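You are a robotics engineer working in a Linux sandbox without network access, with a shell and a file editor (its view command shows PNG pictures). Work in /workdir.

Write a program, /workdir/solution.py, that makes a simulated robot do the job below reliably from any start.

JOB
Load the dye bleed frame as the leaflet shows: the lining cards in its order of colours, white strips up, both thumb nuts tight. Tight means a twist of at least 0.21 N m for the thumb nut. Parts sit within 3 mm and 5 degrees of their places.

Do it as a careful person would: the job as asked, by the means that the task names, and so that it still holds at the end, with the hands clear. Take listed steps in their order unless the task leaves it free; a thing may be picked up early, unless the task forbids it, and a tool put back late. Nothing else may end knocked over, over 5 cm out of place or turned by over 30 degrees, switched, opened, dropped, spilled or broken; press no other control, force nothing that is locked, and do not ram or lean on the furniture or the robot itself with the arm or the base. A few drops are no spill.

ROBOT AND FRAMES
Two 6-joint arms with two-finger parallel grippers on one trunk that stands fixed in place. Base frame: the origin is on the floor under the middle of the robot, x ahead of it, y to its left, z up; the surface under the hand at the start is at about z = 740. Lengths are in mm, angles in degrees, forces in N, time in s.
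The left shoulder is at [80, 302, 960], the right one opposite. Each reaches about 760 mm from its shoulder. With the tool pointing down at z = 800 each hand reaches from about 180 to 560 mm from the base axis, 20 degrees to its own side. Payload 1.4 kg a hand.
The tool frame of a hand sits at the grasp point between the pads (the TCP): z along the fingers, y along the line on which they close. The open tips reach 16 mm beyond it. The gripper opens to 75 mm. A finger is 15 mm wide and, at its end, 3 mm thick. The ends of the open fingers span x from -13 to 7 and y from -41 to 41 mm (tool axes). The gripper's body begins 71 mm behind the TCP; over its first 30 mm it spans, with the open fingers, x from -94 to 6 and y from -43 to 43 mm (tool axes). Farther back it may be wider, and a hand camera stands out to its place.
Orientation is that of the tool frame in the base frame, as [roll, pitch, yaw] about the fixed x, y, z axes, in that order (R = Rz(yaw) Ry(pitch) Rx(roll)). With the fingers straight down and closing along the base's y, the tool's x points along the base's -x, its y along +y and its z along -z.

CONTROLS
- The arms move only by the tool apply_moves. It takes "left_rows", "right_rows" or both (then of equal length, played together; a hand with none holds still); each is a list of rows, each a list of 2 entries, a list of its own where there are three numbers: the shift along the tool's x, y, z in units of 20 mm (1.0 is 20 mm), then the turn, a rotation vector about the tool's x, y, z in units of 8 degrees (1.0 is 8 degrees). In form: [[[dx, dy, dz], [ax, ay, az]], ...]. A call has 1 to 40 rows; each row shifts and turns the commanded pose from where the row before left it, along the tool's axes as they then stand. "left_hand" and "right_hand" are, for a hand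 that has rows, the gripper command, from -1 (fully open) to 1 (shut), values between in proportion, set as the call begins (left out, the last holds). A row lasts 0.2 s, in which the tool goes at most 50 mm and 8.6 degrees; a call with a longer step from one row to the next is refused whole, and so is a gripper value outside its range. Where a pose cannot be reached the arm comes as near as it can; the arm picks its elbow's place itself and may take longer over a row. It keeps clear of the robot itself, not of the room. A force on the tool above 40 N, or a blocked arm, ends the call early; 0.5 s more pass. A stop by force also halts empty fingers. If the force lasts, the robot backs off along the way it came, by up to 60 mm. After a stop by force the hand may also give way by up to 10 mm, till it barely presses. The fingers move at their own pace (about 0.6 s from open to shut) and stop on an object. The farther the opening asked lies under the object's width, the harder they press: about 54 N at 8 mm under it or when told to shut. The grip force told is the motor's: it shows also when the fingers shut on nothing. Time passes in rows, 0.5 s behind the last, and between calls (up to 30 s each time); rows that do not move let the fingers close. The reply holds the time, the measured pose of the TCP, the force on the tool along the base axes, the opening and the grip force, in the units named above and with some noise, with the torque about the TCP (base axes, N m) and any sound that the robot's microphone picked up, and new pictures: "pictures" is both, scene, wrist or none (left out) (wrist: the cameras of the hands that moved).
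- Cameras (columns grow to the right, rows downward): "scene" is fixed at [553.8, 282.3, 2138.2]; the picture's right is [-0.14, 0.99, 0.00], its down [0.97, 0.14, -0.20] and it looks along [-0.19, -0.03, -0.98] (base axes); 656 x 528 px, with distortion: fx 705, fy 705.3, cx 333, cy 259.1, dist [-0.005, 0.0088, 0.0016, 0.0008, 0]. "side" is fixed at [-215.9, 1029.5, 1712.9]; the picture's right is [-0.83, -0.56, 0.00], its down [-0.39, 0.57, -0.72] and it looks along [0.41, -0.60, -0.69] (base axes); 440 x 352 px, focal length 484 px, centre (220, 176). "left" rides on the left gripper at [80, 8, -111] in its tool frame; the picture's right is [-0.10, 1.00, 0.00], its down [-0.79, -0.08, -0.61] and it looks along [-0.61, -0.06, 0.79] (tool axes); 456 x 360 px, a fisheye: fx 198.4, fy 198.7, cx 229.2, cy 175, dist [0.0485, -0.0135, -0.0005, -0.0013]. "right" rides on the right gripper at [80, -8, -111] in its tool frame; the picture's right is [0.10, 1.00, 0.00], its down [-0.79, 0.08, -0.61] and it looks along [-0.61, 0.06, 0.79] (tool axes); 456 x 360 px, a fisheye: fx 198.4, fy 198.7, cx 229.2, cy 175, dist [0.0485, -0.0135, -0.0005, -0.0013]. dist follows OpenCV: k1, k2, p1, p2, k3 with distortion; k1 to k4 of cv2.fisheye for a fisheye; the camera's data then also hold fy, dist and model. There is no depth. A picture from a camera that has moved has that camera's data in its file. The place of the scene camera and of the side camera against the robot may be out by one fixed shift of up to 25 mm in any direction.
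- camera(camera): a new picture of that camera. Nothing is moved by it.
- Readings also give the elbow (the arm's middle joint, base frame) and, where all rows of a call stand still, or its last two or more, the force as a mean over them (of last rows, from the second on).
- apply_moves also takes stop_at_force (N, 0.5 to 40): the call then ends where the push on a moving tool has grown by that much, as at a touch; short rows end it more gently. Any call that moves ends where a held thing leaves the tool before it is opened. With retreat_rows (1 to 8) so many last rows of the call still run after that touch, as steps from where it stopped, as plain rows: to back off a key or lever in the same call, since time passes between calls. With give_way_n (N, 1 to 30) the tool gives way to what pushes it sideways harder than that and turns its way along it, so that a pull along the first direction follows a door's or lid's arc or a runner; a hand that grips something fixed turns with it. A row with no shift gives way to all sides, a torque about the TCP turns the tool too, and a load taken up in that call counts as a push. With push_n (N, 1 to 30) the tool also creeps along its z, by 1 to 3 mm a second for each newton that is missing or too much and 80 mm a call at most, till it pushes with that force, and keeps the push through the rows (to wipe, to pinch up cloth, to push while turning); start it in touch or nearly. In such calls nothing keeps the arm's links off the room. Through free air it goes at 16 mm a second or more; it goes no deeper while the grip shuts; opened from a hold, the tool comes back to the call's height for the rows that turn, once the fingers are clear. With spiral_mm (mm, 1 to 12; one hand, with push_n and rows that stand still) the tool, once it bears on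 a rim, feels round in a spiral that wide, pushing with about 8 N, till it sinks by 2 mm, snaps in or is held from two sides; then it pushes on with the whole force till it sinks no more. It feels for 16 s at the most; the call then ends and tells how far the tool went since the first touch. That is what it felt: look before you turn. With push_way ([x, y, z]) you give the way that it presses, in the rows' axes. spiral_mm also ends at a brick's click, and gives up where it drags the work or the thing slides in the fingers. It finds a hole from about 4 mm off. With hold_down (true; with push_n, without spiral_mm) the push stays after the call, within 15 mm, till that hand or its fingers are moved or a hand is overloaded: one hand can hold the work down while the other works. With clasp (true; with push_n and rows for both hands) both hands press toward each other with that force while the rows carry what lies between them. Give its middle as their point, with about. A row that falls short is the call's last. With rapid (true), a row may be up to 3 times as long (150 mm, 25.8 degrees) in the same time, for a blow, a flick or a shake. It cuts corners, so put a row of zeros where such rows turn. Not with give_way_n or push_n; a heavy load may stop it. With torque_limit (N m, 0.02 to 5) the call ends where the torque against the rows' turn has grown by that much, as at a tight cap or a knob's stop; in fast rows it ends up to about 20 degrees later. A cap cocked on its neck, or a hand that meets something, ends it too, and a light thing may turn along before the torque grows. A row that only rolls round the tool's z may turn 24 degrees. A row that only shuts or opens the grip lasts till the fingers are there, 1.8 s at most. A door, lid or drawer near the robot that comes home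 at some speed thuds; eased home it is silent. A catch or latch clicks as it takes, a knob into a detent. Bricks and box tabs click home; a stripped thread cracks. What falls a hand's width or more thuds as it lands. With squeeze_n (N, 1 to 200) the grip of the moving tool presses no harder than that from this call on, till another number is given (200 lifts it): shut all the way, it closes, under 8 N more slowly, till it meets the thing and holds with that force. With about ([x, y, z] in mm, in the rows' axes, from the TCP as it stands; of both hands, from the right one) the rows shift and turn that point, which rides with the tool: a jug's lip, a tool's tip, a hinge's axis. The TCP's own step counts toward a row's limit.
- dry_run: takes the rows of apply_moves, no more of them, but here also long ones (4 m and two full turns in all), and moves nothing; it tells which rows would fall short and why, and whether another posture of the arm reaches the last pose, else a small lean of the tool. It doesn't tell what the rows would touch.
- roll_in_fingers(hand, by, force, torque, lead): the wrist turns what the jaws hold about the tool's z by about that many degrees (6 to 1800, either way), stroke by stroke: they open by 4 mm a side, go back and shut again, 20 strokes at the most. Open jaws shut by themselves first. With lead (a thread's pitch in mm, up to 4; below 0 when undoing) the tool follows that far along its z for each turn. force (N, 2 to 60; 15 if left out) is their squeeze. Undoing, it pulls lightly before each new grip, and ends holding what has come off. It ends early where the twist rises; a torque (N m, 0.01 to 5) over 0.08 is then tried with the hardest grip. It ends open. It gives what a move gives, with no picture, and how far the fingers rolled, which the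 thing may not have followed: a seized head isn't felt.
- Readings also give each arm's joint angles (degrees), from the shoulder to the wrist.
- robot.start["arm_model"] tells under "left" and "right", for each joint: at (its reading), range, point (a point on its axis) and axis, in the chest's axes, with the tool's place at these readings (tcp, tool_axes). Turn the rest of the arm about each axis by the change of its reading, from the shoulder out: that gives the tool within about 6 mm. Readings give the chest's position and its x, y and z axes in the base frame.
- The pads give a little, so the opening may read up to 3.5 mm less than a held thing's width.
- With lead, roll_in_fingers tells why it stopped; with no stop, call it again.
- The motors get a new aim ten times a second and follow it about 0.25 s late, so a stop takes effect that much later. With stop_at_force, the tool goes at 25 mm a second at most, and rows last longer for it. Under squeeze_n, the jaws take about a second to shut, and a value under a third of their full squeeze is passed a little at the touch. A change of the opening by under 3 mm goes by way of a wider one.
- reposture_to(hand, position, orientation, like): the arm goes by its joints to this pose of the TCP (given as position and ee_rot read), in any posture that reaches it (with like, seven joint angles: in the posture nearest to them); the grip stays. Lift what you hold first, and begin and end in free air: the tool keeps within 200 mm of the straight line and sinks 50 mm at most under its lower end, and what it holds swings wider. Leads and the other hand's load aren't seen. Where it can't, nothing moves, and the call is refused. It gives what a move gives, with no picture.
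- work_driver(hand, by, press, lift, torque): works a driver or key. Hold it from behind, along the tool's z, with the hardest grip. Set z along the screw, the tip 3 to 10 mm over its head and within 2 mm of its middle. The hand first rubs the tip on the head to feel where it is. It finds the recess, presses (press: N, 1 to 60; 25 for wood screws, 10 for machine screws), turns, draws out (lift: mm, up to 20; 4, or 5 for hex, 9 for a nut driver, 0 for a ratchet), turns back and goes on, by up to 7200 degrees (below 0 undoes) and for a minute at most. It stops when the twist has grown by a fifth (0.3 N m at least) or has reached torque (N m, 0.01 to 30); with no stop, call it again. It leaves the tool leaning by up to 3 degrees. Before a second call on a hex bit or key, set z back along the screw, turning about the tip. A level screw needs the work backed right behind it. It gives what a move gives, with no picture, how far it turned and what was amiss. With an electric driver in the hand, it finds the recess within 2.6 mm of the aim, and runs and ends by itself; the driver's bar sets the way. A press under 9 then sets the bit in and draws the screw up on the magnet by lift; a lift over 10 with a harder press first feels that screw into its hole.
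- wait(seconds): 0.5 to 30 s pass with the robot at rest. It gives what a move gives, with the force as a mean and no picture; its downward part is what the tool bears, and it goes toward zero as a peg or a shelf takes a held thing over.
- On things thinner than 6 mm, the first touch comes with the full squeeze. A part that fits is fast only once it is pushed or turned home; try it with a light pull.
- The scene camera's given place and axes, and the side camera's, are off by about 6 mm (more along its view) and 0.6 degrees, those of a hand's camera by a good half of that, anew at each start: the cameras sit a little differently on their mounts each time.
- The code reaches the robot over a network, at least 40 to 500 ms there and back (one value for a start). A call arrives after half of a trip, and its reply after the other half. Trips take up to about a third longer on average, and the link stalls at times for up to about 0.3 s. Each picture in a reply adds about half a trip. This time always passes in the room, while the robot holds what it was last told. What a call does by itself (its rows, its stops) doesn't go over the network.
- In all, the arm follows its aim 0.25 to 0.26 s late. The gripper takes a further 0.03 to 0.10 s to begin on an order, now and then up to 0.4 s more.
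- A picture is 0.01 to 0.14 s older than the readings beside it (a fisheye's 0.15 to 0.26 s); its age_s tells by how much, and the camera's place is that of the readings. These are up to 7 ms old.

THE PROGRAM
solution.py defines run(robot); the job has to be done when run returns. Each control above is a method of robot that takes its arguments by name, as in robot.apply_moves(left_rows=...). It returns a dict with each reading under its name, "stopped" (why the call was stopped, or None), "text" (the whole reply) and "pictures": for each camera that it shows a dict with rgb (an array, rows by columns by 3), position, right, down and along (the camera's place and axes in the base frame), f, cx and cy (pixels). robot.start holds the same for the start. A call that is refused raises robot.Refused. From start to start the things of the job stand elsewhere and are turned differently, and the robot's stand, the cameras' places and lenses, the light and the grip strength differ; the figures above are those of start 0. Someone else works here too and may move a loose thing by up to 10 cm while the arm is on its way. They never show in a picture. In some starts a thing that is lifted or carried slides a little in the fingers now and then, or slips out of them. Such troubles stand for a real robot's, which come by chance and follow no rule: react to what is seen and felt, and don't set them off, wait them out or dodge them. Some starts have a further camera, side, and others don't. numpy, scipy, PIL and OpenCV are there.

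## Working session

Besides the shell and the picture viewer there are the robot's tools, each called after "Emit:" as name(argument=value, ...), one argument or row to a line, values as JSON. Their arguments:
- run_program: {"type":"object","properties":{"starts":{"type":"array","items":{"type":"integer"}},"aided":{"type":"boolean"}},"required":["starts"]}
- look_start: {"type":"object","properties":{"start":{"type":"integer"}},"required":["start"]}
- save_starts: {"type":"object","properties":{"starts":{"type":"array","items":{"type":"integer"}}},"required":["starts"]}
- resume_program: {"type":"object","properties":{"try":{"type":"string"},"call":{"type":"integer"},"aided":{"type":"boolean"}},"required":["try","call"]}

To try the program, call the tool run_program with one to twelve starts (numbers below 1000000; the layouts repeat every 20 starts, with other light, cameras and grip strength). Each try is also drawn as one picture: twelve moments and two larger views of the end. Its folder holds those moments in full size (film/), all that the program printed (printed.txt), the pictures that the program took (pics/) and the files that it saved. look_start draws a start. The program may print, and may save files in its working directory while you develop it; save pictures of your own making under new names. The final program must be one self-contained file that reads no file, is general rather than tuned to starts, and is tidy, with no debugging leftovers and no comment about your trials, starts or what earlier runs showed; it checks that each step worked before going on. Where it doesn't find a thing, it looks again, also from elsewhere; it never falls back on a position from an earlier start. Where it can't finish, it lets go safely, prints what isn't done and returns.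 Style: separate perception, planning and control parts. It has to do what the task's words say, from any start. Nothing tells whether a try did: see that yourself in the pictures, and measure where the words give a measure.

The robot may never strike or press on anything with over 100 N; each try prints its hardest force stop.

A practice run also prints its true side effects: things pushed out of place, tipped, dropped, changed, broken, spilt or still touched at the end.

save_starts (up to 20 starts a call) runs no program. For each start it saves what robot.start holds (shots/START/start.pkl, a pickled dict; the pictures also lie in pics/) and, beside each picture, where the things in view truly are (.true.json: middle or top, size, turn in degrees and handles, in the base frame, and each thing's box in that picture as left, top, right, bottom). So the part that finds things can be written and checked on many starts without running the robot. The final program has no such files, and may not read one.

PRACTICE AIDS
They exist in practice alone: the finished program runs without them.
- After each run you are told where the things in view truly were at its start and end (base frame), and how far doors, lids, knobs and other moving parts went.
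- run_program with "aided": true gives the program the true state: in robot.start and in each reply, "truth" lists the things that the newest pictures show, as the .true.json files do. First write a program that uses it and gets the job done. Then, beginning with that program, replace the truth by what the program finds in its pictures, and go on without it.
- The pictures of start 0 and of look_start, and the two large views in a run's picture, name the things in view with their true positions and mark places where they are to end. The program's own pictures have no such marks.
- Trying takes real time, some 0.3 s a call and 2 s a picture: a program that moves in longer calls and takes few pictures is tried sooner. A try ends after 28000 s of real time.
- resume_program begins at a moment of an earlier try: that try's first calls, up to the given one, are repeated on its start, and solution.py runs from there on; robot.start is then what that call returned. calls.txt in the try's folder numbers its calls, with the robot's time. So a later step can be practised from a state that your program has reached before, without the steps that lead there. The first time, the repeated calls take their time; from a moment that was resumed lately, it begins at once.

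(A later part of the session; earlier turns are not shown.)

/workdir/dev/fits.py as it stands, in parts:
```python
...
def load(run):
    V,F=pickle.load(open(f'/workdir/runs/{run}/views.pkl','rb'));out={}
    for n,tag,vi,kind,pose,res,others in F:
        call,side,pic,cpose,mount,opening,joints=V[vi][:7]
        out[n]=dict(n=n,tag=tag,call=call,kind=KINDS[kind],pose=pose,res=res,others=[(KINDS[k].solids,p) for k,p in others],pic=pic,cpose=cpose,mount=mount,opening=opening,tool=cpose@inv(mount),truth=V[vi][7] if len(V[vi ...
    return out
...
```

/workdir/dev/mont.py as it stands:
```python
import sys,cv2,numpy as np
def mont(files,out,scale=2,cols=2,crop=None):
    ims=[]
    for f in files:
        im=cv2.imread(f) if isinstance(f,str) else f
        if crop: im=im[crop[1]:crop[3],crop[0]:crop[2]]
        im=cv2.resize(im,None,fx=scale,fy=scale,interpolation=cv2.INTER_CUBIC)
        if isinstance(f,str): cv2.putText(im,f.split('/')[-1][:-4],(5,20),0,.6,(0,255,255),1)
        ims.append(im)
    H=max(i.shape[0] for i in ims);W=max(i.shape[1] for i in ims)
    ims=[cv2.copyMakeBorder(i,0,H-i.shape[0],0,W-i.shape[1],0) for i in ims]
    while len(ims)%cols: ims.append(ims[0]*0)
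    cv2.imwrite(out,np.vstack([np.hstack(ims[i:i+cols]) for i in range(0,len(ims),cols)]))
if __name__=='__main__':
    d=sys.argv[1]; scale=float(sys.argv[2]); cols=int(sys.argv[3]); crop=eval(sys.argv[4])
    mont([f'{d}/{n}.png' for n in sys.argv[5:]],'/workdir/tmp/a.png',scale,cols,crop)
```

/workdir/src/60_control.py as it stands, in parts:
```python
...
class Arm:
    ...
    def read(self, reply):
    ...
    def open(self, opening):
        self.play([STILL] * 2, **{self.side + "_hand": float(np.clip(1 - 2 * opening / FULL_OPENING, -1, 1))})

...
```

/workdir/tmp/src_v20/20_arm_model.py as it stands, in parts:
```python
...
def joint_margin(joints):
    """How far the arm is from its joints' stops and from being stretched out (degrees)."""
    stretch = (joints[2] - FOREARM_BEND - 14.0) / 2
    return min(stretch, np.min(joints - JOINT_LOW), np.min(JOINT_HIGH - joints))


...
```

Emit:
run_program(
  starts=[1,3,4,6,7,9,16,19,5,8,12,13],
  aided=true,
)

```text
start 1: the program ran to its end; ended at 2121 s after 1266 calls; force stops 0; side effects: none; picture: runs/022_start1/film.png
truly, at the start (base frame, mm): frame base middle [560.0, 324.0, 783.0], turned 112.0 degrees; red lining card middle [505.0, -123.0, 753.0], turned -98.0 degrees; acrylic plate middle [398.0, 499.0, 755.0], turned -95.0 degrees; green lining card middle [421.0, 0.0, 753.0], turned -98.0 degrees; acrylic plate middle [407.0, 609.0, 755.0], turned -95.0 degrees; yellow lining card middle [520.0, -14.0, 753.0], turned -98.0 degrees; acrylic plate middle [498.0, 491.0, 755.0], turned -95.0 degrees; acrylic plate middle [597.0, 483.0, 755.0], turned -95.0 degrees; purple lining card middle [406.0, -109.0, 753.0], turned -98.0 degrees; guide pin middle [446.0, 327.0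, 774.0], turned -102.0 degrees; guide pin middle [437.0, 284.0, 774.0], turned -102.0 degrees; guide pin middle [427.0, 241.0, 774.0], turned -102.0 degrees; acrylic plate middle [507.0, 601.0, 755.0], turned -95.0 degrees; guide pin middle [418.0, 198.0, 774.0], turned -102.0 degrees; brass washer middle [393.0, 302.0, 753.0], turned -102.0 degrees; brass washer middle [380.0, 243.0, 753.0], turned -102.0 degrees
truly, at the end (base frame, mm): frame base middle [559.0, 324.0, 783.0], turned 111.0 degrees; red lining card middle [560.0, 325.0, 765.0], turned 111.0 degrees; acrylic plate middle [560.0, 325.0, 761.0], turned 112.0 degrees; green lining card middle [561.0, 325.0, 774.0], turned -69.0 degrees; acrylic plate middle [560.0, 325.0, 770.0], turned 111.0 degrees; yellow lining card middle [560.0, 325.0, 783.0], turned -69.0 degrees; acrylic plate middle [560.0, 324.0, 779.0], turned 111.0 degrees; acrylic plate middle [562.0, 326.0, 797.0], turned 111.0 degrees; purple lining card middle [561.0, 324.0, 792.0], turned -69.0 degrees; guide pin middle [602.0, 312.0, 774.0], turned -147.0 degrees; guide pin middle [536.0, 287.0, 774.0], turned -173.0 degrees; guide pin middle [517.0, 337.0, 774.0], turned -129.0 degrees; acrylic plate middle [559.0, 324.0, 788.0], turned 111.0 degrees; guide pin middle [583.0, 363.0, 774.0], turned -102.0 degrees; brass washer middle [574.0, 284.0, 809.0], turned -96.0 degrees; brass washer middle [544.0, 364.0, 809.0], turned -66.0 degrees
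Trouble: the green card cannot be gripped.
Trouble: the top plate is not where it was.
The frame is loaded and both thumb nuts are tight.

start 3: the program ran to its end; ended at 1828 s after 1061 calls; force stops 0; side effects: none; picture: runs/022_start3/film.png
truly, at the start (base frame, mm): frame base middle [516.0, 321.0, 783.0], turned 104.0 degrees; red lining card middle [477.0, -133.0, 753.0], turned -93.0 degrees; acrylic plate middle [367.0, 543.0, 755.0], turned -103.0 degrees; green lining card middle [384.0, -17.0, 753.0], turned -93.0 degrees; acrylic plate middle [392.0, 650.0, 755.0], turned -103.0 degrees; yellow lining card middle [484.0, -23.0, 753.0], turned -93.0 degrees; acrylic plate middle [465.0, 520.0, 755.0], turned -103.0 degrees; acrylic plate middle [562.0, 498.0, 755.0], turned -103.0 degrees; purple lining card middle [377.0, -127.0, 753.0], turned -93.0 degrees; guide pin middle [400.0, 331.0, 774.0], turned -89.0 degrees; guide pin middle [401.0, 287.0, 774.0], turned -89.0 degrees; guide pin middle [401.0, 243.0, 774.0], turned -89.0 degrees; acrylic plate middle [490.0, 627.0, 755.0], turned -103.0 degrees; guide pin middle [402.0, 199.0, 774.0], turned -89.0 degrees; brass washer middle [354.0, 294.0, 753.0], turned -89.0 degrees; brass washer middle [355.0, 234.0, 753.0], turned -89.0 degrees
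truly, at the end (base frame, mm): frame base middle [515.0, 321.0, 783.0], turned 103.0 degrees; red lining card middle [514.0, 320.0, 765.0], turned 103.0 degrees; acrylic plate middle [515.0, 320.0, 761.0], turned 104.0 degrees; green lining card middle [516.0, 321.0, 774.0], turned -77.0 degrees; acrylic plate middle [513.0, 321.0, 779.0], turned 104.0 degrees; yellow lining card middle [512.0, 321.0, 783.0], turned -77.0 degrees; acrylic plate middle [514.0, 321.0, 770.0], turned 104.0 degrees; acrylic plate middle [516.0, 321.0, 788.0], turned 103.0 degrees; purple lining card middle [514.0, 320.0, 792.0], turned -77.0 degrees; guide pin middle [543.0, 355.0, 774.0], turned -91.0 degrees; guide pin middle [473.0, 339.0, 774.0], turned -133.0 degrees; guide pin middle [486.0, 286.0, 774.0], turned -20.0 degrees; acrylic plate middle [511.0, 321.0, 797.0], turned 103.0 degrees; guide pin middle [556.0, 303.0, 774.0], turned -31.0 degrees; brass washer middle [505.0, 363.0, 809.0], turned -74.0 degrees; brass washer middle [525.0, 279.0, 809.0], turned -104.0 degrees
Trouble: the yellow card cannot be gripped.
The frame is loaded and both thumb nuts are tight.

start 4: the program ran to its end; ended at 894 s after 539 calls; force stops 0; side effects: none; picture: runs/022_start4/film.png
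truly, at the start (base frame, mm): frame base middle [598.0, 219.0, 783.0], turned -60.0 degrees; red lining card middle [495.0, -161.0, 753.0], turned -94.0 degrees; acrylic plate middle [379.0, 388.0, 755.0], turned -89.0 degrees; green lining card middle [404.0, -44.0, 753.0], turned -94.0 degrees; acrylic plate middle [378.0, 498.0, 755.0], turned -89.0 degrees; yellow lining card middle [503.0, -51.0, 753.0], turned -94.0 degrees; acrylic plate middle [479.0, 389.0, 755.0], turned -89.0 degrees; acrylic plate middle [579.0, 389.0, 755.0], turned -89.0 degrees; purple lining card middle [395.0, -154.0, 753.0], turned -94.0 degrees; guide pin middle [466.0, 214.0, 774.0], turned -92.0 degrees; guide pin middle [464.0, 170.0, 774.0], turned -92.0 degrees; guide pin middle [463.0, 126.0, 774.0], turned -92.0 degrees; acrylic plate middle [478.0, 499.0, 755.0], turned -89.0 degrees; guide pin middle [461.0, 82.0, 774.0], turned -92.0 degrees; brass washer middle [417.0, 179.0, 753.0], turned -92.0 degrees; brass washer middle [415.0, 119.0, 753.0], turned -92.0 degrees
truly, at the end (base frame, mm): frame base middle [598.0, 219.0, 783.0], turned -60.0 degrees; red lining card middle [599.0, 219.0, 765.0], turned 121.0 degrees; acrylic plate middle [597.0, 220.0, 761.0], turned 121.0 degrees; green lining card middle [597.0, 220.0, 774.0], turned -59.0 degrees; acrylic plate middle [598.0, 220.0, 770.0], turned 120.0 degrees; yellow lining card middle [598.0, 221.0, 783.0], turned -59.0 degrees; acrylic plate middle [598.0, 220.0, 779.0], turned 121.0 degrees; acrylic plate middle [579.0, 389.0, 755.0], turned -89.0 degrees; purple lining card middle [370.0, -153.0, 752.0], turned -89.0 degrees; guide pin middle [554.0, 225.0, 774.0], turned -26.0 degrees; guide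 pin middle [614.0, 260.0, 774.0], turned 0.0 degrees; guide pin middle [582.0, 179.0, 774.0], turned -3.0 degrees; acrylic plate middle [597.0, 219.0, 788.0], turned 120.0 degrees; guide pin middle [642.0, 214.0, 774.0], turned -77.0 degrees; brass washer middle [417.0, 179.0, 753.0], turned -92.0 degrees; brass washer middle [415.0, 119.0, 753.0], turned -92.0 degrees
Trouble: the fingers missed the purple card.
Trouble: the purple card cannot be gripped.
Trouble: the purple card cannot be gripped.
Trouble: the purple card cannot be gripped.
Trouble: the purple card cannot be gripped.
Trouble: the purple card cannot be gripped.
Trouble: the purple card cannot be gripped.
Trouble: the purple card cannot be gripped.
Not done: purple card, plate, top plate, washer, washer, thumb nut, thumb nut

start 6: the program ran to its end; ended at 852 s after 436 calls; force stops 0; side effects: none; picture: runs/022_start6/film.png
truly, at the start (base frame, mm): frame base middle [534.0, 281.0, 783.0], turned -39.0 degrees; red lining card middle [535.0, -137.0, 753.0], turned -90.0 degrees; acrylic plate middle [346.0, 543.0, 755.0], turned -104.0 degrees; green lining card middle [435.0, -27.0, 753.0], turned -90.0 degrees; acrylic plate middle [372.0, 649.0, 755.0], turned -104.0 degrees; yellow lining card middle [535.0, -27.0, 753.0], turned -90.0 degrees; acrylic plate middle [443.0, 519.0, 755.0], turned -104.0 degrees; acrylic plate middle [540.0, 495.0, 755.0], turned -104.0 degrees; purple lining card middle [435.0, -137.0, 753.0], turned -90.0 degrees; guide pin middle [411.0, 286.0, 774.0], turned -92.0 degrees; guide pin middle [409.0, 242.0, 774.0], turned -92.0 degrees; guide pin middle [408.0, 198.0, 774.0], turned -92.0 degrees; acrylic plate middle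 [469.0, 625.0, 755.0], turned -104.0 degrees; guide pin middle [407.0, 154.0, 774.0], turned -92.0 degrees; brass washer middle [363.0, 251.0, 753.0], turned -92.0 degrees; brass washer middle [361.0, 191.0, 753.0], turned -92.0 degrees
truly, at the end (base frame, mm): frame base middle [534.0, 281.0, 783.0], turned -39.0 degrees; red lining card middle [534.0, 282.0, 765.0], turned 141.0 degrees; acrylic plate middle [533.0, 282.0, 761.0], turned 141.0 degrees; green lining card middle [533.0, 281.0, 774.0], turned -38.0 degrees; acrylic plate middle [533.0, 282.0, 779.0], turned 142.0 degrees; yellow lining card middle [510.0, -34.0, 753.0], turned -87.0 degrees; acrylic plate middle [533.0, 282.0, 770.0], turned 141.0 degrees; acrylic plate middle [540.0, 495.0, 755.0], turned -104.0 degrees; purple lining card middle [427.0, -145.0, 753.0], turned -88.0 degrees; guide pin middle [491.0, 270.0, 774.0], turned 96.0 degrees; guide pin middle [534.0, 325.0, 774.0], turned -141.0 degrees; guide pin middle [533.0, 237.0, 774.0], turned 21.0 degrees; acrylic plate middle [469.0, 625.0, 755.0], turned -104.0 degrees; guide pin middle [577.0, 291.0, 774.0], turned -97.0 degrees; brass washer middle [362.0, 251.0, 753.0], turned -92.0 degrees; brass washer middle [361.0, 191.0, 753.0], turned -92.0 degrees
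Trouble: the green card cannot be gripped.
Trouble: the yellow card cannot be gripped.
Trouble: the fingers missed the yellow card.
Trouble: the yellow card cannot be gripped.
Trouble: the yellow card cannot be gripped.
Trouble: the yellow card cannot be gripped.
Trouble: the yellow card cannot be gripped.
Trouble: the yellow card cannot be gripped.
Trouble: the yellow card cannot be gripped.

start 7: the program ran to its end; ended at 2824 s after 1520 calls; force stops 0; side effects: none; picture: runs/022_start7/film.png
truly, at the start (base frame, mm): frame base middle [601.0, 269.0, 783.0], turned 83.0 degrees; red lining card middle [479.0, -111.0, 753.0], turned -94.0 degrees; acrylic plate middle [413.0, 523.0, 755.0], turned -102.0 degrees; green lining card middle [387.0, 7.0, 753.0], turned -94.0 degrees; acrylic plate middle [435.0, 631.0, 755.0], turned -102.0 degrees; yellow lining card middle [487.0, -1.0, 753.0], turned -94.0 degrees; acrylic plate middle [510.0, 502.0, 755.0], turned -102.0 degrees; acrylic plate middle [608.0, 482.0, 755.0], turned -102.0 degrees; purple lining card middle [379.0, -103.0, 753.0], turned -94.0 degrees; guide pin middle [470.0, 278.0, 774.0], turned -87.0 degrees; guide pin middle [472.0, 234.0, 774.0], turned -87.0 degrees; guide pin middle [475.0, 190.0, 774.0], turned -87.0 degrees; acrylic plate middle [533.0, 610.0, 755.0], turned -102.0 degrees; guide pin middle [477.0, 146.0, 774.0], turned -87.0 degrees; brass washer middle [425.0, 239.0, 753.0], turned -87.0 degrees; brass washer middle [428.0, 179.0, 753.0], turned -87.0 degrees
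truly, at the end (base frame, mm): frame base middle [601.0, 269.0, 783.0], turned 82.0 degrees; red lining card middle [603.0, 268.0, 765.0], turned 82.0 degrees; acrylic plate middle [602.0, 268.0, 761.0], turned -98.0 degrees; green lining card middle [600.0, 269.0, 774.0], turned 82.0 degrees; acrylic plate middle [600.0, 269.0, 779.0], turned -98.0 degrees; yellow lining card middle [599.0, 268.0, 783.0], turned 82.0 degrees; acrylic plate middle [600.0, 269.0, 770.0], turned -98.0 degrees; acrylic plate middle [598.0, 269.0, 797.0], turned -97.0 degrees; purple lining card middle [600.0, 267.0, 792.0], turned 83.0 degrees; guide pin middle [569.0, 300.0, 774.0], turned 4.0 degrees; guide pin middle [640.0, 291.0, 774.0], turned -19.0 degrees; guide pin middle [562.0, 246.0, 774.0], turned -41.0 degrees; guide pin middle [633.0, 237.0, 774.0], turned -41.0 degrees; brass washer middle [607.0, 311.0, 809.0], turned -80.0 degrees; brass washer middle [596.0, 226.0, 809.0], turned -118.0 degrees; pressure plate middle [600.0, 268.0, 804.0], turned 82.0 degrees
Trouble: the fingers missed the green card.
Trouble: the purple card does not go in as it was held.
Trouble: the left arm was stopped: stopped in row 1 (left hand): the held thing left the tool; the commanded pose is now the measured one.
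Trouble: the thumb nut is not on its stud.
Trouble: the thumb nut is not on its stud.
Trouble: the thumb nut is not on its stud.
Trouble: the thumb nut is not on its stud.
Trouble: the thumb nut is not on its stud.
Trouble: the thumb nut is not on its stud.

start 9: the program ran to its end; ended at 931 s after 582 calls; force stops 0; side effects: none; picture: runs/022_start9/film.png
truly, at the start (base frame, mm): frame base middle [596.0, 193.0, 783.0], turned 89.0 degrees; red lining card middle [493.0, -117.0, 753.0], turned -88.0 degrees; acrylic plate middle [441.0, 424.0, 755.0], turned -72.0 degrees; green lining card middle [388.0, -11.0, 753.0], turned -88.0 degrees; acrylic plate middle [408.0, 528.0, 755.0], turned -72.0 degrees; yellow lining card middle [488.0, -7.0, 753.0], turned -88.0 degrees; acrylic plate middle [536.0, 454.0, 755.0], turned -72.0 degrees; acrylic plate middle [632.0, 484.0, 755.0], turned -72.0 degrees; purple lining card middle [393.0, -121.0, 753.0], turned -88.0 degrees; guide pin middle [479.0, 299.0, 774.0], turned -87.0 degrees; guide pin middle [481.0, 256.0, 774.0], turned -87.0 degrees; guide pin middle [484.0, 212.0, 774.0], turned -87.0 degrees; acrylic plate middle [503.0, 559.0, 755.0], turned -72.0 degrees; guide pin middle [486.0, 168.0, 774.0], turned -87.0 degrees; brass washer middle [434.0, 261.0, 753.0], turned -87.0 degrees; brass washer middle [437.0, 201.0, 753.0], turned -87.0 degrees
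truly, at the end (base frame, mm): frame base middle [596.0, 193.0, 783.0], turned 89.0 degrees; red lining card middle [594.0, 195.0, 765.0], turned -91.0 degrees; acrylic plate middle [596.0, 194.0, 761.0], turned 89.0 degrees; green lining card middle [595.0, 195.0, 774.0], turned -90.0 degrees; acrylic plate middle [595.0, 193.0, 770.0], turned 89.0 degrees; yellow lining card middle [595.0, 194.0, 783.0], turned -91.0 degrees; acrylic plate middle [594.0, 193.0, 778.0], turned 89.0 degrees; acrylic plate middle [632.0, 484.0, 755.0], turned -72.0 degrees; purple lining card middle [596.0, 194.0, 792.0], turned -91.0 degrees; guide pin middle [561.0, 221.0, 774.0], turned -1.0 degrees; guide pin middle [631.0, 220.0, 774.0], turned -16.0 degrees; guide pin middle [560.0, 167.0, 774.0], turned -13.0 degrees; acrylic plate middle [594.0, 194.0, 787.0], turned 89.0 degrees; guide pin middle [630.0, 166.0, 774.0], turned -121.0 degrees; brass washer middle [434.0, 261.0, 753.0], turned -87.0 degrees; brass washer middle [437.0, 201.0, 753.0], turned -87.0 degrees
Trouble: the purple card cannot be gripped.
Trouble: the plate cannot be gripped.
Trouble: the plate cannot be gripped.
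Trouble: the plate cannot be gripped.
Trouble: the plate cannot be gripped.
Trouble: the plate cannot be gripped.
Trouble: the plate cannot be gripped.
Trouble: the plate cannot be gripped.
Trouble: the plate cannot be gripped.

start 16: the program ran to its end; ended at 938 s after 526 calls; force stops 0; side effects: none; picture: runs/022_start16/film.png
truly, at the start (base frame, mm): frame base middle [542.0, 142.0, 783.0], turned 74.0 degrees; red lining card middle [473.0, -180.0, 753.0], turned -94.0 degrees; acrylic plate middle [393.0, 436.0, 755.0], turned -90.0 degrees; green lining card middle [380.0, -64.0, 753.0], turned -94.0 degrees; acrylic plate middle [394.0, 546.0, 755.0], turned -90.0 degrees; yellow lining card middle [480.0, -71.0, 753.0], turned -94.0 degrees; acrylic plate middle [493.0, 435.0, 755.0], turned -90.0 degrees; acrylic plate middle [593.0, 435.0, 755.0], turned -90.0 degrees; purple lining card middle [373.0, -174.0, 753.0], turned -94.0 degrees; guide pin middle [390.0, 243.0, 774.0], turned -74.0 degrees; guide pin middle [402.0, 200.0, 774.0], turned -74.0 degrees; guide pin middle [414.0, 158.0, 774.0], turned -74.0 degrees; acrylic plate middle [494.0, 545.0, 755.0], turned -90.0 degrees; guide pin middle [426.0, 116.0, 774.0], turned -74.0 degrees; brass washer middle [355.0, 195.0, 753.0], turned -74.0 degrees; brass washer middle [371.0, 138.0, 753.0], turned -74.0 degrees
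truly, at the end (base frame, mm): frame base middle [542.0, 142.0, 783.0], turned 74.0 degrees; red lining card middle [541.0, 142.0, 765.0], turned -106.0 degrees; acrylic plate middle [541.0, 142.0, 761.0], turned -106.0 degrees; green lining card middle [542.0, 142.0, 774.0], turned -106.0 degrees; acrylic plate middle [542.0, 142.0, 770.0], turned -106.0 degrees; yellow lining card middle [541.0, 142.0, 783.0], turned -107.0 degrees; acrylic plate middle [540.0, 142.0, 779.0], turned 74.0 degrees; acrylic plate middle [593.0, 435.0, 755.0], turned -90.0 degrees; purple lining card middle [348.0, -170.0, 752.0], turned -93.0 degrees; guide pin middle [515.0, 178.0, 774.0], turned -3.0 degrees; guide pin middle [583.0, 159.0, 774.0], turned -31.0 degrees; guide pin middle [500.0, 126.0, 774.0], turned -48.0 degrees; acrylic plate middle [543.0, 141.0, 788.0], turned -106.0 degrees; guide pin middle [568.0, 107.0, 774.0], turned -46.0 degrees; brass washer middle [355.0, 195.0, 753.0], turned -74.0 degrees; brass washer middle [371.0, 138.0, 753.0], turned -74.0 degrees
Trouble: the fingers missed the purple card.
Trouble: the purple card cannot be gripped.
Trouble: the purple card cannot be gripped.
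Trouble: the purple card cannot be gripped.
Trouble: the purple card cannot be gripped.
Trouble: the purple card cannot be gripped.
Trouble: the purple card cannot be gripped.
Trouble: the purple card cannot be gripped.
Not done: purple card, plate, top plate, washer, washer, thumb nut, thumb nut

start 19: the program ran to its end; ended at 2317 s after 1227 calls; force stops 0; side effects: none; picture: runs/022_start19/film.png
truly, at the start (base frame, mm): frame base middle [565.0, 279.0, 783.0], turned 153.0 degrees; red lining card middle [529.0, -165.0, 753.0], turned -86.0 degrees; acrylic plate middle [408.0, 429.0, 755.0], turned -91.0 degrees; green lining card middle [422.0, -62.0, 753.0], turned -86.0 degrees; acrylic plate middle [409.0, 539.0, 755.0], turned -91.0 degrees; yellow lining card middle [522.0, -55.0, 753.0], turned -86.0 degrees; acrylic plate middle [508.0, 428.0, 755.0], turned -91.0 degrees; acrylic plate middle [608.0, 427.0, 755.0], turned -91.0 degrees; purple lining card middle [429.0, -172.0, 753.0], turned -86.0 degrees; guide pin middle [404.0, 302.0, 774.0], turned -90.0 degrees; guide pin middle [405.0, 258.0, 774.0], turned -90.0 degrees; guide pin middle [405.0, 214.0, 774.0], turned -90.0 degrees; acrylic plate middle [509.0, 538.0, 755.0], turned -91.0 degrees; guide pin middle [405.0, 170.0, 774.0], turned -90.0 degrees; brass washer middle [358.0, 265.0, 753.0], turned -90.0 degrees; brass washer middle [358.0, 205.0, 753.0], turned -90.0 degrees
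truly, at the end (base frame, mm): frame base middle [565.0, 279.0, 783.0], turned 153.0 degrees; red lining card middle [565.0, 280.0, 765.0], turned -27.0 degrees; acrylic plate middle [564.0, 279.0, 761.0], turned 153.0 degrees; green lining card middle [566.0, 279.0, 774.0], turned -27.0 degrees; acrylic plate middle [564.0, 279.0, 770.0], turned 153.0 degrees; yellow lining card middle [565.0, 278.0, 783.0], turned -28.0 degrees; acrylic plate middle [564.0, 279.0, 779.0], turned 154.0 degrees; acrylic plate middle [564.0, 279.0, 797.0], turned 153.0 degrees; purple lining card middle [566.0, 279.0, 792.0], turned -27.0 degrees; guide pin middle [524.0, 260.0, 774.0], turned 94.0 degrees; guide pin middle [437.0, 257.0, 755.0], turned -90.0 degrees; guide pin middle [573.0, 236.0, 774.0], turned 34.0 degrees; acrylic plate middle [565.0, 280.0, 788.0], turned 153.0 degrees; guide pin middle [605.0, 298.0, 774.0], turned -90.0 degrees; brass washer middle [526.0, 298.0, 809.0], turned -87.0 degrees; brass washer middle [603.0, 259.0, 809.0], turned -87.0 degrees
Trouble: the left arm was stopped: stopped in row 9 (left hand): the held thing left the tool; the commanded pose is now the measured one.
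Trouble: the fallen pin is not where it was.
Trouble: the fallen pin is not where it was.
Trouble: the fallen pin (by its ends) is not where it was.
Trouble: the fallen pin cannot be gripped.
The frame is loaded and both thumb nuts are tight.

start 5: the program ran to its end; ended at 1382 s after 768 calls; force stops 0; side effects: none; picture: runs/022_start5/film.png
truly, at the start (base frame, mm): frame base middle [473.0, 126.0, 783.0], turned -91.0 degrees; red lining card middle [378.0, -199.0, 753.0], turned -96.0 degrees; acrylic plate middle [305.0, 395.0, 755.0], turned -95.0 degrees; green lining card middle [291.0, -79.0, 753.0], turned -96.0 degrees; acrylic plate middle [315.0, 505.0, 755.0], turned -95.0 degrees; yellow lining card middle [390.0, -90.0, 753.0], turned -96.0 degrees; acrylic plate middle [404.0, 386.0, 755.0], turned -95.0 degrees; acrylic plate middle [504.0, 377.0, 755.0], turned -95.0 degrees; purple lining card middle [278.0, -188.0, 753.0], turned -96.0 degrees; guide pin middle [302.0, 250.0, 774.0], turned -89.0 degrees; guide pin middle [303.0, 206.0, 774.0], turned -89.0 degrees; guide pin middle [304.0, 162.0, 774.0], turned -89.0 degrees; acrylic plate middle [414.0, 496.0, 755.0], turned -95.0 degrees; guide pin middle [305.0, 118.0, 774.0], turned -89.0 degrees; brass washer middle [256.0, 213.0, 753.0], turned -89.0 degrees; brass washer middle [257.0, 153.0, 753.0], turned -89.0 degrees
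truly, at the end (base frame, mm): frame base middle [473.0, 126.0, 783.0], turned -91.0 degrees; red lining card middle [472.0, 126.0, 765.0], turned -91.0 degrees; acrylic plate middle [472.0, 126.0, 761.0], turned 89.0 degrees; green lining card middle [471.0, 125.0, 774.0], turned -92.0 degrees; acrylic plate middle [471.0, 126.0, 770.0], turned 89.0 degrees; yellow lining card middle [474.0, 127.0, 783.0], turned -91.0 degrees; acrylic plate middle [472.0, 127.0, 778.0], turned 89.0 degrees; acrylic plate middle [473.0, 125.0, 796.0], turned 89.0 degrees; purple lining card middle [473.0, 126.0, 792.0], turned -91.0 degrees; guide pin middle [438.0, 154.0, 774.0], turned 76.0 degrees; guide pin middle [508.0, 152.0, 774.0], turned 179.0 degrees; guide pin middle [507.0, 98.0, 774.0], turned 30.0 degrees; acrylic plate middle [471.0, 127.0, 787.0], turned 89.0 degrees; guide pin middle [436.0, 99.0, 774.0], turned 62.0 degrees; brass washer middle [259.0, 212.0, 753.0], turned -87.0 degrees; brass washer middle [262.0, 152.0, 753.0], turned -87.0 degrees
Trouble: the pin is not where it was.
Trouble: the top plate cannot be gripped.
Trouble: the washer cannot be gripped.
Trouble: the washer cannot be gripped.
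Trouble: the washer cannot be gripped.
Trouble: the washer cannot be gripped.
Trouble: the washer cannot be gripped.
Trouble: the washer cannot be gripped.
Trouble: the washer cannot be gripped.

start 8: the program ran to its end; ended at 1746 s after 1132 calls; force stops 0; side effects: none; picture: runs/022_start8/film.png
truly, at the start (base frame, mm): frame base middle [497.0, 118.0, 783.0], turned 78.0 degrees; red lining card middle [428.0, -169.0, 753.0], turned -98.0 degrees; acrylic plate middle [353.0, 461.0, 755.0], turned -86.0 degrees; green lining card middle [345.0, -46.0, 753.0], turned -98.0 degrees; acrylic plate middle [345.0, 571.0, 755.0], turned -86.0 degrees; yellow lining card middle [444.0, -60.0, 753.0], turned -98.0 degrees; acrylic plate middle [452.0, 468.0, 755.0], turned -86.0 degrees; acrylic plate middle [552.0, 475.0, 755.0], turned -86.0 degrees; purple lining card middle [329.0, -155.0, 753.0], turned -98.0 degrees; guide pin middle [393.0, 280.0, 774.0], turned -90.0 degrees; guide pin middle [393.0, 236.0, 774.0], turned -90.0 degrees; guide pin middle [393.0, 192.0, 774.0], turned -90.0 degrees; acrylic plate middle [444.0, 578.0, 755.0], turned -86.0 degrees; guide pin middle [393.0, 148.0, 774.0], turned -90.0 degrees; brass washer middle [346.0, 243.0, 753.0], turned -90.0 degrees; brass washer middle [346.0, 183.0, 753.0], turned -90.0 degrees
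truly, at the end (base frame, mm): frame base middle [497.0, 118.0, 783.0], turned 77.0 degrees; acrylic plate middle [499.0, 119.0, 761.0], turned 77.0 degrees; green lining card middle [499.0, 119.0, 774.0], turned -104.0 degrees; acrylic plate middle [499.0, 119.0, 770.0], turned 77.0 degrees; yellow lining card middle [499.0, 118.0, 783.0], turned -103.0 degrees; acrylic plate middle [499.0, 118.0, 779.0], turned 77.0 degrees; acrylic plate middle [499.0, 118.0, 797.0], turned 77.0 degrees; purple lining card middle [499.0, 118.0, 792.0], turned -103.0 degrees; guide pin middle [469.0, 153.0, 774.0], turned 122.0 degrees; guide pin middle [538.0, 137.0, 774.0], turned -136.0 degrees; guide pin middle [457.0, 100.0, 774.0], turned -43.0 degrees; acrylic plate middle [498.0, 118.0, 788.0], turned 77.0 degrees; guide pin middle [526.0, 84.0, 774.0], turned -59.0 degrees; brass washer middle [506.0, 160.0, 809.0], turned -103.0 degrees; brass washer middle [487.0, 77.0, 809.0], turned -133.0 degrees; pressure plate middle [497.0, 119.0, 803.0], turned -103.0 degrees
The frame is loaded and both thumb nuts are tight.

start 12: the program ran to its end; ended at 2028 s after 1332 calls; force stops 0; side effects: none; picture: runs/022_start12/film.png
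truly, at the start (base frame, mm): frame base middle [550.0, 184.0, 783.0], turned 46.0 degrees; red lining card middle [477.0, -94.0, 753.0], turned -93.0 degrees; acrylic plate middle [365.0, 481.0, 755.0], turned -77.0 degrees; green lining card middle [383.0, 21.0, 753.0], turned -93.0 degrees; acrylic plate middle [340.0, 588.0, 755.0], turned -77.0 degrees; yellow lining card middle [482.0, 16.0, 753.0], turned -93.0 degrees; acrylic plate middle [462.0, 504.0, 755.0], turned -77.0 degrees; acrylic plate middle [560.0, 526.0, 755.0], turned -77.0 degrees; purple lining card middle [377.0, -89.0, 753.0], turned -93.0 degrees; guide pin middle [404.0, 298.0, 774.0], turned -90.0 degrees; guide pin middle [404.0, 254.0, 774.0], turned -90.0 degrees; guide pin middle [403.0, 210.0, 774.0], turned -90.0 degrees; acrylic plate middle [438.0, 611.0, 755.0], turned -77.0 degrees; guide pin middle [403.0, 166.0, 774.0], turned -90.0 degrees; brass washer middle [357.0, 262.0, 753.0], turned -90.0 degrees; brass washer middle [356.0, 202.0, 753.0], turned -90.0 degrees
truly, at the end (base frame, mm): frame base middle [550.0, 184.0, 783.0], turned 46.0 degrees; red lining card middle [550.0, 184.0, 765.0], turned 45.0 degrees; acrylic plate middle [549.0, 184.0, 761.0], turned -134.0 degrees; green lining card middle [551.0, 183.0, 774.0], turned 45.0 degrees; acrylic plate middle [550.0, 185.0, 770.0], turned -134.0 degrees; yellow lining card middle [549.0, 185.0, 783.0], turned 46.0 degrees; acrylic plate middle [550.0, 183.0, 779.0], turned -135.0 degrees; acrylic plate middle [550.0, 184.0, 797.0], turned -134.0 degrees; purple lining card middle [551.0, 183.0, 792.0], turned 45.0 degrees; guide pin middle [544.0, 228.0, 774.0], turned -30.0 degrees; guide pin middle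 [594.0, 179.0, 774.0], turned 1.0 degrees; guide pin middle [506.0, 189.0, 774.0], turned -75.0 degrees; acrylic plate middle [550.0, 184.0, 788.0], turned -134.0 degrees; guide pin middle [556.0, 140.0, 774.0], turned -75.0 degrees; brass washer middle [580.0, 215.0, 809.0], turned -105.0 degrees; brass washer middle [519.0, 153.0, 809.0], turned -105.0 degrees
The frame is loaded and both thumb nuts are tight.

start 13: the program ran to its end; ended at 2054 s after 1199 calls; force stops 0; side effects: none; picture: runs/022_start13/film.png
truly, at the start (base frame, mm): frame base middle [523.0, 276.0, 783.0], turned -158.0 degrees; red lining card middle [459.0, -145.0, 753.0], turned -80.0 degrees; acrylic plate middle [354.0, 429.0, 755.0], turned -86.0 degrees; green lining card middle [341.0, -53.0, 753.0], turned -80.0 degrees; acrylic plate middle [347.0, 539.0, 755.0], turned -86.0 degrees; yellow lining card middle [440.0, -37.0, 753.0], turned -80.0 degrees; acrylic plate middle [453.0, 436.0, 755.0], turned -86.0 degrees; acrylic plate middle [553.0, 442.0, 755.0], turned -86.0 degrees; purple lining card middle [360.0, -162.0, 753.0], turned -80.0 degrees; guide pin middle [386.0, 238.0, 774.0], turned -94.0 degrees; guide pin middle [383.0, 194.0, 774.0], turned -94.0 degrees; guide pin middle [380.0, 150.0, 774.0], turned -94.0 degrees; acrylic plate middle [446.0, 545.0, 755.0], turned -86.0 degrees; guide pin middle [377.0, 107.0, 774.0], turned -94.0 degrees; brass washer middle [337.0, 205.0, 753.0], turned -94.0 degrees; brass washer middle [333.0, 146.0, 753.0], turned -94.0 degrees
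truly, at the end (base frame, mm): frame base middle [523.0, 276.0, 783.0], turned -158.0 degrees; red lining card middle [521.0, 277.0, 765.0], turned 22.0 degrees; acrylic plate middle [522.0, 276.0, 761.0], turned -157.0 degrees; green lining card middle [524.0, 276.0, 774.0], turned 22.0 degrees; acrylic plate middle [522.0, 275.0, 770.0], turned -158.0 degrees; yellow lining card middle [524.0, 276.0, 783.0], turned 22.0 degrees; acrylic plate middle [523.0, 276.0, 779.0], turned -158.0 degrees; acrylic plate middle [523.0, 276.0, 797.0], turned -158.0 degrees; purple lining card middle [522.0, 276.0, 792.0], turned 22.0 degrees; guide pin middle [535.0, 319.0, 774.0], turned -53.0 degrees; guide pin middle [561.0, 254.0, 774.0], turned 113.0 degrees; guide pin middle [484.0, 299.0, 774.0], turned -68.0 degrees; acrylic plate middle [522.0, 276.0, 788.0], turned -157.0 degrees; guide pin middle [510.0, 233.0, 774.0], turned -23.0 degrees; brass washer middle [563.0, 292.0, 809.0], turned -101.0 degrees; brass washer middle [483.0, 260.0, 809.0], turned -101.0 degrees
The frame is loaded and both thumb nuts are tight.
```

```bash
cd /workdir && for s in 1 3 4 6 7 9 16 19 5 8 12 13; do echo "--- $s: $(grep -c 'CAUGHT' runs/022_start$s/out.txt) caught, $(grep -c 'NOT DOWN' runs/022_start$s/out.txt) notdown, $(grep -c SLID runs/022_start$s/out.txt) slid, $(grep -c FORCE runs/022_start$s/out.txt) force, $(grep -c 'NOT FILLED' runs/022_start$s/out.txt) notfilled, put $(grep -c PUT runs/022_start$s/out.txt) draw $(grep -c DRAW runs/022_start$s/out.txt) $(tail -1 runs/022_start$s/out.txt)"; done; grep -B12 -m1 "cannot be gripped" runs/022_start3/out.txt | cut -c1-200; grep -B16 -m1 "fingers missed" runs/022_start4/out.txt | cut -c1-200;  grep -B14 -m1 "fingers missed" runs/022_start16/out.txt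 | cut -c1-200
```

```text
--- 1: 5 caught, 0 notdown, 2 slid, 0 force, 1 notfilled, put 3 draw 1 2120.9 #1266 END built 18 cpu 86
--- 3: 4 caught, 0 notdown, 1 slid, 0 force, 0 notfilled, put 2 draw 1 1828.4 #1061 END built 18 cpu 68
--- 4: 0 caught, 0 notdown, 1 slid, 0 force, 0 notfilled, put 1 draw 7  893.8 #539 END built 11 cpu 96
--- 6: 1 caught, 0 notdown, 0 slid, 0 force, 0 notfilled, put 1 draw 6  852.2 #436 END built 9 cpu 103
--- 7: 9 caught, 0 notdown, 2 slid, 0 force, 5 notfilled, put 4 draw 0 2823.9 #1520 END built 17 cpu 97
--- 9: 0 caught, 0 notdown, 2 slid, 0 force, 0 notfilled, put 1 draw 8  931.4 #582 END built 12 cpu 97
--- 16: 0 caught, 0 notdown, 0 slid, 0 force, 0 notfilled, put 1 draw 7  937.7 #526 END built 11 cpu 102
--- 19: 6 caught, 0 notdown, 2 slid, 0 force, 9 notfilled, put 3 draw 2 2316.8 #1227 END built 18 cpu 114
--- 5: 2 caught, 0 notdown, 4 slid, 0 force, 24 notfilled, put 1 draw 0 1382.3 #768 END built 14 cpu 178
--- 8: 8 caught, 1 notdown, 0 slid, 0 force, 0 notfilled, put 2 draw 0 1746.2 #1132 END built 18 cpu 70
--- 12: 8 caught, 3 notdown, 1 slid, 0 force, 0 notfilled, put 1 draw 0 2028.4 #1332 END built 18 cpu 70
--- 13: 12 caught, 0 notdown, 3 slid, 0 force, 0 notfilled, put 0 draw 0 2053.8 #1199 END built 18 cpu 63
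 614.5 #355       at [ 0.5  2.5 53.3] T-est [ 0.2  0.4 -0.3] tilt 0/1 dyaw -0.0
 614.5 #355   excess -10.3 [-1.2  0.2  0. ]
 614.5 #355   passed 64.0 plate
 617.4 #357     level base [ 0.42 -0.13  1.13 -0.18  0.18  0.08] sup 0.93 ev 81 z 1.1 v175
 617.4 #357     held plate [ 0.36 -0.09 -0.29  0.07 -0.17  0.14] sup 0.99 ev 37 z 36.5 v176
 617.4 #357       at [ 0.1  0.8 35.7] T-est [0.1 0.2 0.3] tilt 0/1 dyaw -0.0
 617.4 #357   let go at [   0.23    0.87   36.82    0.14    0.41 -179.96] [2.  0.3 1.3]
 622.5 #360     level base [ 0.63 -0.6  -0.42 -0.04 -0.79  0.05] sup 0.87 ev 102 z -0.4 v177
 622.5 #360     seated plate [-0.96  0.63  1.3  -0.23 -1.95  0.48] sup 1.00 ev 63 z 36.9 v178
 622.5 #360 === FILL 9 yellow card
 622.5 #360 pick left yellow card [482.87 -24.82 752.  ]
 628.8 #363     level yellow card [ 3.82 -9.31  2.32 -0.   -0.09  0.72] sup 0.82 ev 72 z 14.3 v179
 628.8 #363 !!! TROUBLE the yellow card cannot be gripped
 717.9 #483     held plate [-0.04  0.09  0.03  0.23  0.06  0.09] sup 0.99 ev 35 z 55.2 v234
 717.9 #483       at [ 0.4  1.2 54.7] T-est [1.5 0.  0.3] tilt 0/1 dyaw 0.8
 717.9 #483   excess -8.9 [ 2.5  1.  -0.3]
 717.9 #483   passed 64.0 plate
 720.0 #485     level base [ 1.22 -0.75 -0.16 -0.26  0.26  0.11] sup 0.87 ev 73 z -0.2 v235
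 720.0 #485     held plate [ 0.16  0.06 -0.02  0.26 -0.02  0.16] sup 0.97 ev 32 z 49.7 v236
 720.0 #485       at [-0.4  0.5 49.9] T-est [ 0.4 -0.5  0.1] tilt 0/0 dyaw 1.0
 720.0 #485   let go at [  -0.17    0.76   49.77   -0.14   -0.45 -179.99] [-0.9 -0.6  0. ]
 724.2 #488     level base [ 0.14 -0.85  0.39 -0.35  0.46 -0.  ] sup 0.85 ev 82 z 0.4 v237
 724.2 #488     seated plate [ 0.01  0.58  0.01  0.2  -0.71 -0.04] sup 1.00 ev 61 z 45.4 v238
 724.2 #488 === FILL 11 purple card
 724.2 #488 pick left purple card [ 402.28 -158.8   752.  ]
 731.3 #491     level purple card [-2.84  8.89  4.7   0.2   0.52 -0.96] sup 0.90 ev 87 z 16.7 v239
 733.8 #493     level purple card [ 1.47  0.78  5.51 -0.16 -0.08  0.76] sup 0.90 ev 77 z 17.5 v240
 741.0 #499     settle False [-0.58  0.54  0.81  3.72  3.29 -2.35]
 749.5 #501   shut 7.2 tips [19.21 21.5  24.68 26.97] [0.3 0.3 0.2]
 749.5 #501 !!! TROUBLE the fingers missed the purple card
 753.0 #470   excess -10.0 [ 3.2 -0.5 -0.2]
 753.0 #470   passed 64.0 plate
 755.1 #472     level base [0.36 0.46 0.08 0.28 0.03 0.05] sup 0.91 ev 71 z 0.1 v224
 755.1 #472     held plate [ 0.1   0.11 -0.27  0.19  0.03  0.17] sup 0.93 ev 32 z 49.8 v225
 755.1 #472       at [-0.8 -0.9 50. ] T-est [ 0.1 -0.3 -0. ] tilt 1/1 dyaw -0.1
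 755.1 #472   let go at [-0.76 -1.17 50.09 -0.25  0.26  0.07] [-3.6  1.9 -0.6]
 759.7 #475     level base [ 0.24  0.1   0.21  0.22 -0.23 -0.04] sup 0.92 ev 92 z 0.2 v226
 759.7 #475     seated plate [-0.14 -0.96 -0.89  0.29  1.23 -0.11] sup 0.91 ev 46 z 44.3 v227
 759.7 #475 === FILL 11 purple card
 759.7 #475 pick left purple card [ 373.34 -172.17  752.  ]
 768.0 #478     level purple card [-5.75  4.94  5.09  0.29  0.5  -0.82] sup 0.82 ev 70 z 17.1 v228
 770.3 #480     level purple card [ 3.77  1.11  7.97  0.06 -0.7   0.17] sup 0.79 ev 58 z 20.0 v229
 778.3 #486     settle False [ 1.15  0.16 -3.52  4.79  4.28 -2.15]
 787.1 #488   shut 7.1 tips [24.15 26.25 29.16 31.26] [ 0.9 -2.1  2.2]
 787.1 #488 !!! TROUBLE the fingers missed the purple card
```

```bash
cd /workdir && sed -n 489,503p runs/022_start4/calls.txt | cut -c1-260; python3 - <<'EOF'
exec(open('/workdir/dev/lib.py').read())
for s,cs in ((4,(491,493)),(16,(478,480))):
    V,F=pickle.load(open(f'runs/022_start{s}/views.pkl','rb'))
    sn=pickle.load(open(f'runs/022_start{s}/snap11.pkl','rb'));print([a['cal']['offsets'] for a in sn['arms']])
    for v in V:
        if v[0] in cs: print(s,v[0],v[6],joint_margin(v[6]))
EOF
grep -A22 -m1 "fingers missed" runs/022_start4/out.txt | cut -c1-330
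```

```text
489 729.5 s apply_moves
490 730.5 s apply_moves
491 731.3 s apply_moves
492 733.0 s apply_moves
493 733.8 s apply_moves
494 735.9 s apply_moves
495 736.9 s apply_moves
496 737.9 s apply_moves
497 738.9 s apply_moves
498 739.8 s apply_moves
499 741.0 s apply_moves
500 742.4 s apply_moves
501 749.5 s apply_moves
502 750.7 s apply_moves
503 753.3 s apply_moves
[array([ 1.34,  0.23, -0.49, -1.52,  1.26, -1.9 ]), array([-1.01,  0.09, -0.26, -1.02,  0.05,  1.38])]
4 491 [ 48.55  63.41  46.02  49.26  68.08 -39.27] 9.131084244966019
4 493 [ 49.28  64.11  51.83  43.74  67.74 -39.5 ] 12.032638892713052
[array([ 0.74,  0.03,  0.16, -0.06,  1.49, -0.92]), array([-0.45,  0.11, -0.21, -0.77, -0.72,  2.38])]
16 478 [ 53.51  67.24  39.46  52.53  72.83 -36.3 ] 5.848213543594834
16 480 [ 54.13  68.51  41.91  49.71  72.66 -36.46] 7.07528936988297
 749.5 #501 !!! TROUBLE the fingers missed the purple card
 759.9 #504 survey [('tray', 492, -114, 0), ('tray', 491, 440, 0), ('pin t', 445, 141, 0), ('base', 606, 210, 0), ('purpl', 366, -159, 11), ('top p', 597, -125, 12), ('plate', 592, 382, 12), ('thumb', 358, 152, 0), ('thumb', 366, 271, 0), ('washe', 422, 174, 12), ('washe', 419, 113, 12)] v241
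 759.9 #505 === FILL 11 purple card
 759.9 #505 DRAW right
 770.2 #507     level tray [ 4.41 -7.71 -0.28  0.13  0.12  0.35] sup 0.69 ev 269 z -0.3 v242
 770.2 #507     level tray [-0.67  2.58  0.42  0.17 -0.19  0.43] sup 0.95 ev 447 z 0.4 v243
 770.2 #507 pick left purple card [ 380.08 -158.15  751.38]
 770.2 #507 !!! TROUBLE the purple card cannot be gripped
 778.7 #509 survey [('tray', 496, -115, 0), ('tray', 491, 439, 0), ('pin t', 445, 141, 0), ('base', 606, 210, 0), ('purpl', 366, -160, 9), ('top p', 597, -125, 12), ('plate', 592, 382, 12), ('thumb', 358, 152, 0), ('thumb', 366, 271, 0), ('washe', 422, 174, 12), ('washe', 419, 113, 12)] v244
 778.7 #510 === FILL 11 purple card
 778.7 #510 DRAW right
 789.0 #512     level tray [ 4.02 -8.59  0.03  0.13 -0.2   0.42] sup 0.96 ev 449 z 0.0 v245
 789.0 #512 pick left purple card [ 376.19 -157.97  749.81]
 789.0 #512 !!! TROUBLE the purple card cannot be gripped
 797.2 #514 survey [('tray', 492, -114, 0), ('tray', 491, 439, 0), ('pin t', 445, 141, 0), ('base', 606, 210, 0), ('purpl', 366, -159, 11), ('top p', 597, -125, 12), ('plate', 592, 382, 12), ('thumb', 358, 152, 0), ('thumb', 366, 271, 0), ('washe', 422, 174, 12), ('washe', 419, 113, 12)] v246
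 797.2 #515 === FILL 11 purple card
 797.2 #515 DRAW right
 807.5 #517     level tray [ 4.22 -7.89 -0.45  0.08  0.16  0.39] sup 0.68 ev 263 z -0.5 v247
 807.5 #517     level tray [-0.68  2.32  0.08  0.14 -0.01  0.39] sup 0.96 ev 442 z 0.1 v248
 807.5 #517 pick left purple card [ 380.37 -158.13  751.41]
 807.5 #517 !!! TROUBLE the purple card cannot be gripped
 816.2 #519 survey [('tray', 492, -114, 0), ('tray', 491, 440, 0), ('pin t', 445, 141, 0), ('base', 606, 210, 0), ('purpl', 366, -159, 11), ('top p', 596, -125, 12), ('plate', 592, 382, 12), ('thumb', 358, 152, 0), ('thumb', 366, 271, 0), ('washe', 422, 174, 12), ('washe', 419, 113, 12)] v249
 816.2 #520 === FILL 11 purple card
```

```bash
cd /workdir && cat dev/v.py; python3 dev/v.py 022_start4 None 0.5 3 239 240 241 242 243 244
```

```text
import cv2,glob,numpy as np,sys,os
# v.py RUN x0,y0,x1,y1 scale cols n n n
run=sys.argv[1];box=eval(sys.argv[2]);s=float(sys.argv[3]);cols=int(sys.argv[4]);ims=[]
for n in sys.argv[5:]:
    f=sorted(glob.glob(f'/workdir/runs/{run}/v{int(n):03d}*'))[0];im=cv2.imread(f)
    if box: im=im[box[1]:box[3],box[0]:box[2]]
    im=cv2.resize(im,None,fx=s,fy=s,interpolation=cv2.INTER_AREA);cv2.putText(im,os.path.basename(f)[1:-4],(4,14),0,.45,(0,255,255),1);ims.append(im)
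H=max(i.shape[0] for i in ims);W=max(i.shape[1] for i in ims)
ims=[cv2.copyMakeBorder(i,0,H-i.shape[0],0,W-i.shape[1],0) for i in ims]
while len(ims)%cols: ims.append(ims[0]*0)
if os.path.exists('/workdir/tmp/a.png'): os.remove('/workdir/tmp/a.png')
cv2.imwrite('/workdir/tmp/a.png',np.vstack([np.hstack(ims[i:i+cols]) for i in range(0,len(ims),cols)]))
```

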